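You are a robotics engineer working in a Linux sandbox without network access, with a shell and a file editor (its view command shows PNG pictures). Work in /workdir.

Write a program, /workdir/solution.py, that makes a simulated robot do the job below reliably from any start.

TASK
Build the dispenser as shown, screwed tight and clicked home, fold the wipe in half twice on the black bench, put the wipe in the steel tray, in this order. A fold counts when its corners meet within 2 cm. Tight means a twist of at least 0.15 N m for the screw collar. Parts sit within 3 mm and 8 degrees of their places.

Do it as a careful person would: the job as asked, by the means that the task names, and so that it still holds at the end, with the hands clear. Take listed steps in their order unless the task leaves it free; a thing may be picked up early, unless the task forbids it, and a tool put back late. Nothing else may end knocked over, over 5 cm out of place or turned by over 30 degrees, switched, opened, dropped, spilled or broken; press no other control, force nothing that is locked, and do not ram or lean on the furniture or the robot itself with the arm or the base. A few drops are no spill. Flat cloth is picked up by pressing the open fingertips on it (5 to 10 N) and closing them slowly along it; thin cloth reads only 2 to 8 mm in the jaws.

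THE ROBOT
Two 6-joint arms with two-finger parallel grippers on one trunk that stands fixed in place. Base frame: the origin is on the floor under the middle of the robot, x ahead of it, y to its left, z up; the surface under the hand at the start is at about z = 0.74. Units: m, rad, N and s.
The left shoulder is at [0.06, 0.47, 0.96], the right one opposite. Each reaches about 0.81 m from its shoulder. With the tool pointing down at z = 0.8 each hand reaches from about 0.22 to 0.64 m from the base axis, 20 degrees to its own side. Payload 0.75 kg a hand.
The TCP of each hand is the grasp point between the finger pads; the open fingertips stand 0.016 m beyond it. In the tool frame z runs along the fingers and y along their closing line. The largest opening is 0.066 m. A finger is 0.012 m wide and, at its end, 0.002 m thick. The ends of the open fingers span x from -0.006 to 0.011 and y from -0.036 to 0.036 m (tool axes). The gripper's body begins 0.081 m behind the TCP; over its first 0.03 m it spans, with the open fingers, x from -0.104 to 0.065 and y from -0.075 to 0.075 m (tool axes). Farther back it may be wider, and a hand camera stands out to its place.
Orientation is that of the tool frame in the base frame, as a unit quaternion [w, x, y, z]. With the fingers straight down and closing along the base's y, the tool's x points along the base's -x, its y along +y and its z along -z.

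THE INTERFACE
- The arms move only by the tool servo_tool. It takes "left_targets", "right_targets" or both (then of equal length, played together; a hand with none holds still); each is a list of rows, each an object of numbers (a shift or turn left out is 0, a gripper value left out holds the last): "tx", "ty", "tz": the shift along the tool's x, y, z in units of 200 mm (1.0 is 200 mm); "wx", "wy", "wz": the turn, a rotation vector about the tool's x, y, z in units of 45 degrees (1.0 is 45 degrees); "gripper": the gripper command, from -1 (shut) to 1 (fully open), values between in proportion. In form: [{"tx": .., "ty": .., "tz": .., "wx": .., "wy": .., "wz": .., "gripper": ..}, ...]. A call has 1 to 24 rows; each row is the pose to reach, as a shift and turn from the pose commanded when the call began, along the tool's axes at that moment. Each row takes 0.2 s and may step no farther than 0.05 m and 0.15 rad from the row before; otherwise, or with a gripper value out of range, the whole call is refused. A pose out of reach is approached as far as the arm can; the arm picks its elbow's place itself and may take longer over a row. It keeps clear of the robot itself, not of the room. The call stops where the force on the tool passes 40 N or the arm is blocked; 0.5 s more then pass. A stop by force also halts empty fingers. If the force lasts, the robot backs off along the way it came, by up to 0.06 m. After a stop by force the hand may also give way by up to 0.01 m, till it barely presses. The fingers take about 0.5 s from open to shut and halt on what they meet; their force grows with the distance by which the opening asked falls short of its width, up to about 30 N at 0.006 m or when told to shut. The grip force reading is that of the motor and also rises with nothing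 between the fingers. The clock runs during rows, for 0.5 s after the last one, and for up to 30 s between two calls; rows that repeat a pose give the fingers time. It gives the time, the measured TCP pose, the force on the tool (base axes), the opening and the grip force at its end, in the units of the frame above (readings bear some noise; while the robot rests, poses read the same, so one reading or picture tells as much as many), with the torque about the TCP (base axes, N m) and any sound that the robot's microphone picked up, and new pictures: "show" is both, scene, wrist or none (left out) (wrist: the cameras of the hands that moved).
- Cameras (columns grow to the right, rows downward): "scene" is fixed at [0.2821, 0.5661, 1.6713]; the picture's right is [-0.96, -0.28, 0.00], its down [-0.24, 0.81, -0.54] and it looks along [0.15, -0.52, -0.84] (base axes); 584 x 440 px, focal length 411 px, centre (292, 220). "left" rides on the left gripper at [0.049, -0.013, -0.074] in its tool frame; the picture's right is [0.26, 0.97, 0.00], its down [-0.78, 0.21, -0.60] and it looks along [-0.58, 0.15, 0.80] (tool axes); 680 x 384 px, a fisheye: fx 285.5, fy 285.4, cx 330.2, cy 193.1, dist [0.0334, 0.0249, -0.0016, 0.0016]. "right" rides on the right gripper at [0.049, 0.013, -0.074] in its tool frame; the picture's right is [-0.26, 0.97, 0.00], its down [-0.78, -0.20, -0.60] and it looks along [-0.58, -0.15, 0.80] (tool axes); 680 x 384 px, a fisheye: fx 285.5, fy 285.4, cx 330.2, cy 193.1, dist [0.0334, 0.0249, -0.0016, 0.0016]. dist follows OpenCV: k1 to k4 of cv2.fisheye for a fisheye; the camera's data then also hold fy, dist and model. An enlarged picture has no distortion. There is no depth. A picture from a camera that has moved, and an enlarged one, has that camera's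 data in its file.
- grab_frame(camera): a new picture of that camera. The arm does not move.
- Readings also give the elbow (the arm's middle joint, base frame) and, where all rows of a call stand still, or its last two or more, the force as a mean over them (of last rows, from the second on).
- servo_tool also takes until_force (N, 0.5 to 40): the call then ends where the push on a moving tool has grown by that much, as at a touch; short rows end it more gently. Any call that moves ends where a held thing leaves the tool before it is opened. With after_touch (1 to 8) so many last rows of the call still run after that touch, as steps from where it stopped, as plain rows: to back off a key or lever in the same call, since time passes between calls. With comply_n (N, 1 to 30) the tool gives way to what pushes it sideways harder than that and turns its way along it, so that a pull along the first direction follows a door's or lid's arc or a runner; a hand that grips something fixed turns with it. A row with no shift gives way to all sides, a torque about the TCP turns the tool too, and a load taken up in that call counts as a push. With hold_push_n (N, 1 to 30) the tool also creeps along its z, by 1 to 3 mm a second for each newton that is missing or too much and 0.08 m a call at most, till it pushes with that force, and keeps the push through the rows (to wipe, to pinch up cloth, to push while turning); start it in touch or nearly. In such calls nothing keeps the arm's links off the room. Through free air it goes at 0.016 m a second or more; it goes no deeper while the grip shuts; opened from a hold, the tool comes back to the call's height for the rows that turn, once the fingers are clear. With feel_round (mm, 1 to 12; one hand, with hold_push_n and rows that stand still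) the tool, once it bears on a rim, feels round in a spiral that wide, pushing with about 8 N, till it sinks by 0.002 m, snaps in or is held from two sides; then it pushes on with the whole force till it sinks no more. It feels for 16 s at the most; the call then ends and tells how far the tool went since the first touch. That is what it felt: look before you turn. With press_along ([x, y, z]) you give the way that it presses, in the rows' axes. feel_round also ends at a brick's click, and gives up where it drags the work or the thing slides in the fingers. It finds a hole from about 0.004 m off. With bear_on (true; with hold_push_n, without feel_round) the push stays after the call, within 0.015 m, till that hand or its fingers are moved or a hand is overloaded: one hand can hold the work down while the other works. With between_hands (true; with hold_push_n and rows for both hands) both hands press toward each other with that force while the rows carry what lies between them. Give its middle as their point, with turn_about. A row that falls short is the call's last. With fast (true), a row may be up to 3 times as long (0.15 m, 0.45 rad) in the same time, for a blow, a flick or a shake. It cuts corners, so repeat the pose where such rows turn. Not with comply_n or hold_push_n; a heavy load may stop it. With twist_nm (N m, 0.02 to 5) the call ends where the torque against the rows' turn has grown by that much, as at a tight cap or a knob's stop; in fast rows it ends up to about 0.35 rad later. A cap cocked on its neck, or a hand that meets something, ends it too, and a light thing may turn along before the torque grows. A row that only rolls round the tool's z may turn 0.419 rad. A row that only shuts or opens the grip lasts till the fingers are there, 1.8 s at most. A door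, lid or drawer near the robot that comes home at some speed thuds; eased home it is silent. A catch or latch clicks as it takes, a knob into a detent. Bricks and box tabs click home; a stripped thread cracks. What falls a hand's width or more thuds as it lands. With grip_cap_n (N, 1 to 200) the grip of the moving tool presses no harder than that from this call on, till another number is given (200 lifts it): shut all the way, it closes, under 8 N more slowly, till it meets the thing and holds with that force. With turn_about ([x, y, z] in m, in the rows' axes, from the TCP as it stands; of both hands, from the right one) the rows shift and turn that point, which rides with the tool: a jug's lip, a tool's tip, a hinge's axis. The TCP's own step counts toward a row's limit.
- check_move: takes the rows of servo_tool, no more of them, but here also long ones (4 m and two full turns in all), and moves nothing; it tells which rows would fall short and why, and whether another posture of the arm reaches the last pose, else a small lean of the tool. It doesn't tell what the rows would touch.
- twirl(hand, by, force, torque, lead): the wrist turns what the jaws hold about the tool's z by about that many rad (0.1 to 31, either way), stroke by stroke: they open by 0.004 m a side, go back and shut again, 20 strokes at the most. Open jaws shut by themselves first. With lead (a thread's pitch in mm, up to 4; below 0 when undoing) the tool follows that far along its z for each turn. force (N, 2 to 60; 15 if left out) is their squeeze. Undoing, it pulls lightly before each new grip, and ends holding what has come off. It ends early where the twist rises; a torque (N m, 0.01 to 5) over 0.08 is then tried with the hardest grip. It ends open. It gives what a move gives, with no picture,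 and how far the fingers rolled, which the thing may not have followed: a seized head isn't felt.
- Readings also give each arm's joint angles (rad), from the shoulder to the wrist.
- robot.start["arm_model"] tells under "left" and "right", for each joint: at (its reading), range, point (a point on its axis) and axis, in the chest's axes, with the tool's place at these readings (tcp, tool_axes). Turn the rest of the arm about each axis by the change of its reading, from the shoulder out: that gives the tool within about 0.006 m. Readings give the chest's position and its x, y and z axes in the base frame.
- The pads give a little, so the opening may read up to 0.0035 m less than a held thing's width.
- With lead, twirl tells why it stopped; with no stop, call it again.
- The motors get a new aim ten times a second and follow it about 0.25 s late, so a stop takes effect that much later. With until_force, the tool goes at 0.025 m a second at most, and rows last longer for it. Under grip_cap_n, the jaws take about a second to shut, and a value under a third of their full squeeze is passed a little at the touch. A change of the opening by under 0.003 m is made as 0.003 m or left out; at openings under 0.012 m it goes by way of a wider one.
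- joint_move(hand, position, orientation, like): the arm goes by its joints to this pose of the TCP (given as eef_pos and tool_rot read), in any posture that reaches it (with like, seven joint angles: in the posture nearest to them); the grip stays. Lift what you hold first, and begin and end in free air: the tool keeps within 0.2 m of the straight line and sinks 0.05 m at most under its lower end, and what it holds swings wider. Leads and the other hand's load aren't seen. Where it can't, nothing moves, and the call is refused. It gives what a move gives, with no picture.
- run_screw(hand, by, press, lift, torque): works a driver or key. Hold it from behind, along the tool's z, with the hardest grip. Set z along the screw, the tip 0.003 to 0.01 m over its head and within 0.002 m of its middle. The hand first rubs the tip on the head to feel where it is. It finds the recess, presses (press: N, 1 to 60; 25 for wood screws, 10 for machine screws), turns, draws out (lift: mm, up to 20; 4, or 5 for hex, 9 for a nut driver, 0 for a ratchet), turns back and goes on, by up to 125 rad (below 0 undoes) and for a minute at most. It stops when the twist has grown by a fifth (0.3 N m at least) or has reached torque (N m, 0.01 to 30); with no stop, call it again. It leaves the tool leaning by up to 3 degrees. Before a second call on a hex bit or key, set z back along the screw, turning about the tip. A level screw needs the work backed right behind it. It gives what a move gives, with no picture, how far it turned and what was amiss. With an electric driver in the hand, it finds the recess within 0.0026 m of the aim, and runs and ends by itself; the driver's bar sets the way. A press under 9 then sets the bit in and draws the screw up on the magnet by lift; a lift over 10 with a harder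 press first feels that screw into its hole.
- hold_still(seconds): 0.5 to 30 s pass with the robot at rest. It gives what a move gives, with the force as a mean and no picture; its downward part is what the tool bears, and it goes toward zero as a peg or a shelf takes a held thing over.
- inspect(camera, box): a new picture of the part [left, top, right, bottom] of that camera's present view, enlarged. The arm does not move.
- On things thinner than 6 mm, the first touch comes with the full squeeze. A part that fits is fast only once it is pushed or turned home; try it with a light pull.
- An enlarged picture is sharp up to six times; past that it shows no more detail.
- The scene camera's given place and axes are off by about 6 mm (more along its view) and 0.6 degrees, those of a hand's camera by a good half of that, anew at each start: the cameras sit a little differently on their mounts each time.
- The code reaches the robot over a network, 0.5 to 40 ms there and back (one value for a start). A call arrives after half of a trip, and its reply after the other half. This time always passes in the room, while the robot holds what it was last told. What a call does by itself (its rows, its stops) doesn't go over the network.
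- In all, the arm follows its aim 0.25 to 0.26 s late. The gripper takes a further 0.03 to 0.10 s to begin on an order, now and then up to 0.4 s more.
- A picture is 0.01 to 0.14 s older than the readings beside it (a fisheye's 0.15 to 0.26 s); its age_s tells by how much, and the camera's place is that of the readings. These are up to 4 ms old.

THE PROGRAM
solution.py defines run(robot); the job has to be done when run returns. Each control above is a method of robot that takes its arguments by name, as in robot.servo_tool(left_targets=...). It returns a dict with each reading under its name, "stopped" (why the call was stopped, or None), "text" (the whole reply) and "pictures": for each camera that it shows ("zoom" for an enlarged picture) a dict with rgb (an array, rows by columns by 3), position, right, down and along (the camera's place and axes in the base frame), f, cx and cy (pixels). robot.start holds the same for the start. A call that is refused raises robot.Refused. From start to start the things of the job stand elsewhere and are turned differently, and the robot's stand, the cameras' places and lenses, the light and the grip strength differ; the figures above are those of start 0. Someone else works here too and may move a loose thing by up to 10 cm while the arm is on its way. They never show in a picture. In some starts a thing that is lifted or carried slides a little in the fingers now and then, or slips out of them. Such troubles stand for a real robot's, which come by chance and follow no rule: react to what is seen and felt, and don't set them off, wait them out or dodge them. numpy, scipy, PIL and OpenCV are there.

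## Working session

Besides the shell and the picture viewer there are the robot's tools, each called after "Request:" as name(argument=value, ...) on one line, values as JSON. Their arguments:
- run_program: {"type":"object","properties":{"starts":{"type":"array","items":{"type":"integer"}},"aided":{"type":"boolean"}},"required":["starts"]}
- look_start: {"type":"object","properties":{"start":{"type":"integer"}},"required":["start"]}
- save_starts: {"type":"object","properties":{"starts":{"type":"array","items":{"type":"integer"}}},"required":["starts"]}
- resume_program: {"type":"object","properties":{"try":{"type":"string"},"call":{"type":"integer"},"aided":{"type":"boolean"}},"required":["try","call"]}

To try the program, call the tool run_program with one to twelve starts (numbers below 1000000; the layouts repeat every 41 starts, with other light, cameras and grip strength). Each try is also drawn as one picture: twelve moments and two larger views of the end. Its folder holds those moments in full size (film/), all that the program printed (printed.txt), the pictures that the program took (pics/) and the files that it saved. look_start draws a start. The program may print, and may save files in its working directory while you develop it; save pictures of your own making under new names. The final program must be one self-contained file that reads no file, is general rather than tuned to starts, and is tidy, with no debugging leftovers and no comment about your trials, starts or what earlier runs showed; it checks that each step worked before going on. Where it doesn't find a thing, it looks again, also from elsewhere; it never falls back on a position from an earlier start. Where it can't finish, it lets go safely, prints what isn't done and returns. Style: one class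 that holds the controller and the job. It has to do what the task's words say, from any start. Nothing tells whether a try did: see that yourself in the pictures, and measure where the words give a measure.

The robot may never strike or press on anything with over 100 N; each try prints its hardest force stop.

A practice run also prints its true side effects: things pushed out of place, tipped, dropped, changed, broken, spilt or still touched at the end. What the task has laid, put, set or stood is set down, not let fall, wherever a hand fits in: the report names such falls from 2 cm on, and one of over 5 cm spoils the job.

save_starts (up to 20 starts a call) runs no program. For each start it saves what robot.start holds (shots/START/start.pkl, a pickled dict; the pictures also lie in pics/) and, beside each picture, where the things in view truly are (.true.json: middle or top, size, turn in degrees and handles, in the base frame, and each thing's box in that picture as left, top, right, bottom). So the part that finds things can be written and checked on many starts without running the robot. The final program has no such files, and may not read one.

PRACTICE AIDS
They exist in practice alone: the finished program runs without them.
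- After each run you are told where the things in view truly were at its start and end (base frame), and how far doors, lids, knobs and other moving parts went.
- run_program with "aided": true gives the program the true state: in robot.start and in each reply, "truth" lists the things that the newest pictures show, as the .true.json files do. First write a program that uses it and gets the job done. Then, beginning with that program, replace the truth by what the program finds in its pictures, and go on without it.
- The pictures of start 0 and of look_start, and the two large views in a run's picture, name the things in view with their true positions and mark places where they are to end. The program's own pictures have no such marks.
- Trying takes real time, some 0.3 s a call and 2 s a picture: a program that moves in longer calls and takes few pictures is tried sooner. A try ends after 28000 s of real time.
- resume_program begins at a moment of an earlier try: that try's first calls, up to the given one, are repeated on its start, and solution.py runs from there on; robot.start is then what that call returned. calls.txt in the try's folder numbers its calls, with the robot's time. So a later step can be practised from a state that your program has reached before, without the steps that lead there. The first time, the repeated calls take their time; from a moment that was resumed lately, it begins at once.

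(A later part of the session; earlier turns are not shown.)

```bash
cd /workdir && export OMP_NUM_THREADS=1 OPENBLAS_NUM_THREADS=1; cp tmp/a.png tmp/b.png; (python tmp/s1.py 2 5 8 10 11 > tmp/o1.txt &  python tmp/s1.py 12 13 14 16 19 > tmp/o2.txt; wait); cat tmp/o1.txt tmp/o2.txt | grep -v -E "bottle|collar|sleeve|cover|tray" | sed 's/np.int64//g; s/np.float64//g'
```

```text
start 2 rough [(24, (1)), (12, (1))] 2.7s
  fine [(54, (0.2)), (26, (0.2))] 20.6s 5.5s
   [  2   1  -2 -28 -20  -9   0   0   2   1  -2  -1  -3   1   0] [ 0  1 -3 -2  1 -2  0  1  1 -1 -2  1 -3  3  0]
   [-1  2 -3 -3 -5  7  0  0 -2  0  4  0  1  1  0] [-1  1 -3  0  2  1  0 -1 -1  0  1 -1  3  0  0]
   leaflet  [ 4.3 -6.4] 0.30/0.80 yaw 2 -87.0
   stand    [ 3.9 -4.2] 0.46/0.82 0.15/0.22 0.15/0.34 yaw 0 -90.0
   dish     [ 2.9 -3.1] 0.52/0.74 0.29/0.43 0.20/0.54 yaw 1 -87.0
   pump     [ 4.  -3.3] 0.32/0.78 0.14/0.29 0.13/0.32 yaw -75 17.0
   nest [-0.1168 -0.1484] -0.45113069189935695 0.33/0.63 0.18/0.30 0.17/0.34
   corners [ 1. -2.] [ 0. -5.] [ 2. -5.] [ 2. -3.]
start 5 rough [(24, (3)), (8, (0))] 2.6s
  fine [(56, (0.4)), (23, (0.4))] 19.2s 5.0s
   [  4   3 -11  -4  61  52   6  -1   0  -1   1   3   5  -1   1] [-2  5 -9 -5 16  4  1 -2 -1 -2  2  3  4  1  0]
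   [ 13   1  -1 -54 -24  91  -6   2   0  -1   1   0   6  -1   1] [ 5  4  0 -2  4  9 -1  2 -1 -2  2  0  4 -1  0]
   leaflet  [12.   2.5] 0.31/0.44 yaw 178 -92.0
   stand    [-0.6 -1.2] 0.24/0.56 0.14/0.54 0.12/0.31 yaw 0 -90.0
   dish     [-0.1 -1.8] 0.34/0.62 0.24/0.33 0.19/0.36 yaw 2 -10.0
   pump     [-0.8 -2.6] 0.32/0.79 0.14/0.61 0.14/0.20 yaw 26 114.0
   nest [-0.1197 -0.1469] -0.5259439215967445 0.23/0.52 0.17/0.26 0.16/0.21
   corners [ 2. -2.] [ 2. -2.] [ 1. -1.] [ 0. -4.]
start 8 rough [(20, (3)), (7, (0))] 2.3s
  fine [(44, (0.3)), (17, (0.2))] 17.5s 4.1s
   [  6   1  -8 -45  28  53   3   0  -1  -4   0   3   8  -2   1] [-3  1 -8  3 12 -4 -2 -2  0 -1  0  4  2 -1  0]
   [  2   1   2 -24   1 -73  -3   0  -3  -2   0   2   0   0  -1] [-1  1  1  5  3  2  2  2 -2 -1  0  0  1  1  0]
   leaflet  [ 5.  -5.5] 0.33/0.57 yaw -1 -90.0
   stand    [ 0.6 -5.1] 0.42/0.60 0.15/0.32 0.12/0.61 yaw -1 -90.0
   dish     [-0.  -5.6] 0.40/0.58 0.27/0.31 0.18/0.37 yaw 2 -85.0
   pump     [-1.5 -5.1] 0.34/0.67 0.15/0.43 0.14/0.55 yaw 10 102.0
   nest [ 0.2066 -0.4177] 71.2445730675746 0.27/0.54 0.17/0.86 0.16/0.29
   corners [-4. -3.] [-1. -5.] [ 1. -1.] [-3. -1.]
start 10 rough [(22, (0)), (11, (0))] 2.3s
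  fine [(43, (0.3)), (19, (0.2))] 20.0s 4.2s
   [-8  1 -3 48 -1  7 -1 -1 -1 -2  3  3  0  6  0] [-2  1 -2 -3  3  4  0  1  0 -2  2  2  6  3  0]
   [  7  -2   1 -22  -9 -42   1   1  -2  -2   0   4   0   0  -1] [ 3 -2  1  0  1  0  0 -1  0  0 -1  1 -2  0  0]
   leaflet  [7.3 7.9] 0.28/0.46 yaw 15 -75.0
   stand    [0.7 4.1] 0.37/0.56 0.16/0.54 0.15/0.24 yaw -2 -90.0
   dish     [2.3 2.2] 0.42/0.64 0.26/0.32 0.22/0.19 yaw -1 172.0
   pump     [1.3 2.8] 0.33/0.59 0.18/0.51 0.16/0.45 yaw 35 129.0
   nest [-0.1169 -0.1421] 0.21900575605183303 0.24/0.62 0.19/0.28 0.15/0.20
   corners [4. 3.] [3. 4.] [4. 2.] [5. 2.]
start 11 rough [(16, (2)), (13, (1))] 2.4s
  fine [(39, (0.3)), (32, (0.2))] 18.4s 5.0s
   [ 11  -1  -6 -47 -36 -40  -1   3   0  -5  -5   3   5   1   0] [  1  -2  -8 -12  -5  13  -1   2   1   0   1   4   2   7   0]
   [ -13    0   -4   43  -15 -109    1   -3   -1    2   -2    1    7    0   -2] [-3  1 -4  2  4 -5  1 -2 -1  0  0  1  3  0  0]
   leaflet  [8.9 2.2] 0.31/0.59 yaw 173 -97.0
   stand    [ 7.8 -1.2] 0.28/0.41 0.13/0.28 0.12/0.38 yaw 1 -90.0
   dish     [6.6 0.4] 0.38/0.60 0.30/0.24 0.21/0.30 yaw -1 161.0
   pump     [ 8.1 -1.7] 0.18/0.47 0.18/0.44 0.13/0.24 yaw 129 -143.0
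   nest [-0.1126 -0.1446] -0.5147918401777972 0.22/0.50 0.15/0.37 0.15/0.18
   corners [ 6. -2.] [ 7. -1.] [ 8. -2.] [ 6. -0.]
start 12 rough [(24, (7)), (8, (0))] 2.7s
  fine [(43, (0.3)), (20, (0.3))] 20.7s 4.5s
   [ 4 -1  1  0 27 19  0  1  2  0  0  0  4  3  0] [-2 -2  2  4 -4 -4 -1  1  1 -2  0  0 -1  8  0]
   [-4 -2  0 29 14 15  0 -1  3  3  4 -2  1  0  0] [-1  0  0  4  0 -4  1 -1 -1  0  0  0  3  1  0]
   leaflet  [-0.9  3.9] 0.34/0.52 yaw 175 -95.0
   stand    [-5.7  3.1] 0.43/0.69 0.20/0.47 0.19/0.26 yaw -3 -90.0
   dish     [-6.   2.7] 0.46/0.73 0.27/0.37 0.20/0.69 yaw -0 -106.0
   pump     [-5.4  2.8] 0.30/0.57 0.21/0.54 0.15/0.44 yaw -85 6.0
   nest [-0.1249 -0.1423] 0.35109816016107553 0.36/0.77 0.16/0.35 0.16/0.26
   corners [-4.  1.] [-2.  2.] [-4.  3.] [-4.  1.]
start 13 rough [(28, (4)), (15, (0))] 2.6s
  fine [(52, (0.3)), (32, (0.2))] 19.0s 5.2s
   [  5   0   0 -24  42 -15   5   0   3  -3   1   6   2   0   0] [-3 -1 -2 -1  4  6  1  1  3  0  1  5  3  0  0]
   [  9   2   1 -40   4  44  -5   0  -1   0  -1  -2  -6   3   1] [ 6  2 -1 -4  1  3 -1 -1 -2  0  0 -2 -3  1  0]
   leaflet  [ 1.7 -1.7] 0.33/0.59 yaw 176 -94.0
   stand    [-3.5 -2.9] 0.41/0.72 0.13/0.37 0.10/0.36 yaw -2 -90.0
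   dish     [-3.5 -3.7] 0.51/0.82 0.26/0.44 0.20/0.43 yaw 0 -73.0
   pump     [-3.3 -2.6] 0.30/0.73 0.13/0.46 0.13/0.58 yaw -39 50.0
   nest [-0.1231 -0.1484] 179.95069524965106 0.21/0.64 0.18/0.42 0.18/0.44
   corners [-4. -2.] [-5. -3.] [-4. -4.] [-3. -3.]
start 14 rough [(21, (2)), (14, (0))] 2.3s
  fine [(49, (0.3)), (32, (0.2))] 18.3s 5.0s
   [-5 -1  2 48 16 36 -2  1  0  0 -3  2  0  8  1] [-2 -5 -1  2  0 -4 -1  1  1 -2 -1  3  0  6  0]
   [-2 -1  0 38  5  0  2 -1  3  4  1 -3 -5  3  0] [-1  2  2 -1 -4 -2  1 -1  1  1 -2 -1 -4 -1  0]
   leaflet  [-0.1 10.7] 0.34/0.73 yaw 4 -86.0
   stand    [-4.4  7.5] 0.43/0.75 0.15/0.34 0.13/0.18 yaw -0 -90.0
   dish     [-2.5  4.9] 0.47/0.53 0.29/0.35 0.23/0.27 yaw -1 -37.0
   pump     [-1.3  7.6] 0.30/0.74 0.14/0.31 0.12/0.45 yaw -136 -45.0
   nest [-0.1222 -0.1388] 0.626830622821668 0.23/0.47 0.16/0.24 0.14/0.17
   corners [3. 8.] [-1.  9.] [-1.  3.] [2. 5.]
start 16 rough [(23, (1)), (9, (0))] 2.3s
  fine [(45, (0.3)), (21, (0.3))] 19.9s 4.7s
   [ -9  -1  -2  -6 -17 -56   0   2   2   1  -3  -3  -1   1  -1] [-4 -1 -1 -2 -1 -2  0  1 -1 -1 -1  0 -1  2  0]
   [  9   3  -1 -53  10 -33   0  -2  -3  -4   3   2   1   3  -1] [ 5 -1 -3 -7  6  7  0 -1  1 -1  2  2  0  3  0]
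   leaflet  [ 5.5 -5.8] 0.31/0.70 yaw -0 -90.0
   stand    [ 4.5 -4.5] 0.48/0.88 0.17/0.49 0.12/0.60 yaw 0 -90.0
   dish     [ 2.  -2.1] 0.50/0.82 0.26/0.50 0.20/0.66 yaw -0 -11.0
   pump     [ 5.1 -1.7] 0.32/0.78 0.15/0.49 0.14/0.35 yaw -73 19.0
   nest [-0.1165 -0.1483] -0.38976817157403 0.30/0.63 0.23/0.41 0.18/0.39
   corners [-1. -8.] [ 3. -6.] [ 2. -4.] [-1. -5.]
start 19 rough [(26, (2)), (14, (0))] 2.4s
  fine [(54, (0.3)), (30, (0.2))] 18.4s 5.5s
   [ -8   3  -3  31  -7 -10   0  -1   2   1  -3  -3  -5   4   0] [-2  3 -1  0 -2 -5 -1  0  1 -1 -2 -1 -3  4  0]
   [  9   3  -2 -27 -21   1   0   1  -1  -2   1   0   1   0   0] [ 0  3 -4  1  5 -1  1  0  0  0  0 -1  1  1  0]
   leaflet  [6.6 1.8] 0.33/0.74 yaw -177 -87.0
   stand    [2.4 1. ] 0.45/0.81 0.17/0.34 0.17/0.51 yaw -1 -90.0
   dish     [2.4 0.5] 0.45/0.81 0.32/0.49 0.22/0.00 yaw -1 -101.0
   pump     [2.5 0.3] 0.38/0.69 0.16/0.37 0.15/0.66 yaw 107 -162.0
   nest [-0.117  -0.1441] -0.011163646062434926 0.36/0.69 0.21/0.45 0.18/0.46
   corners [ 4. -0.] [3. 0.] [ 3. -0.] [ 4. -1.]
```

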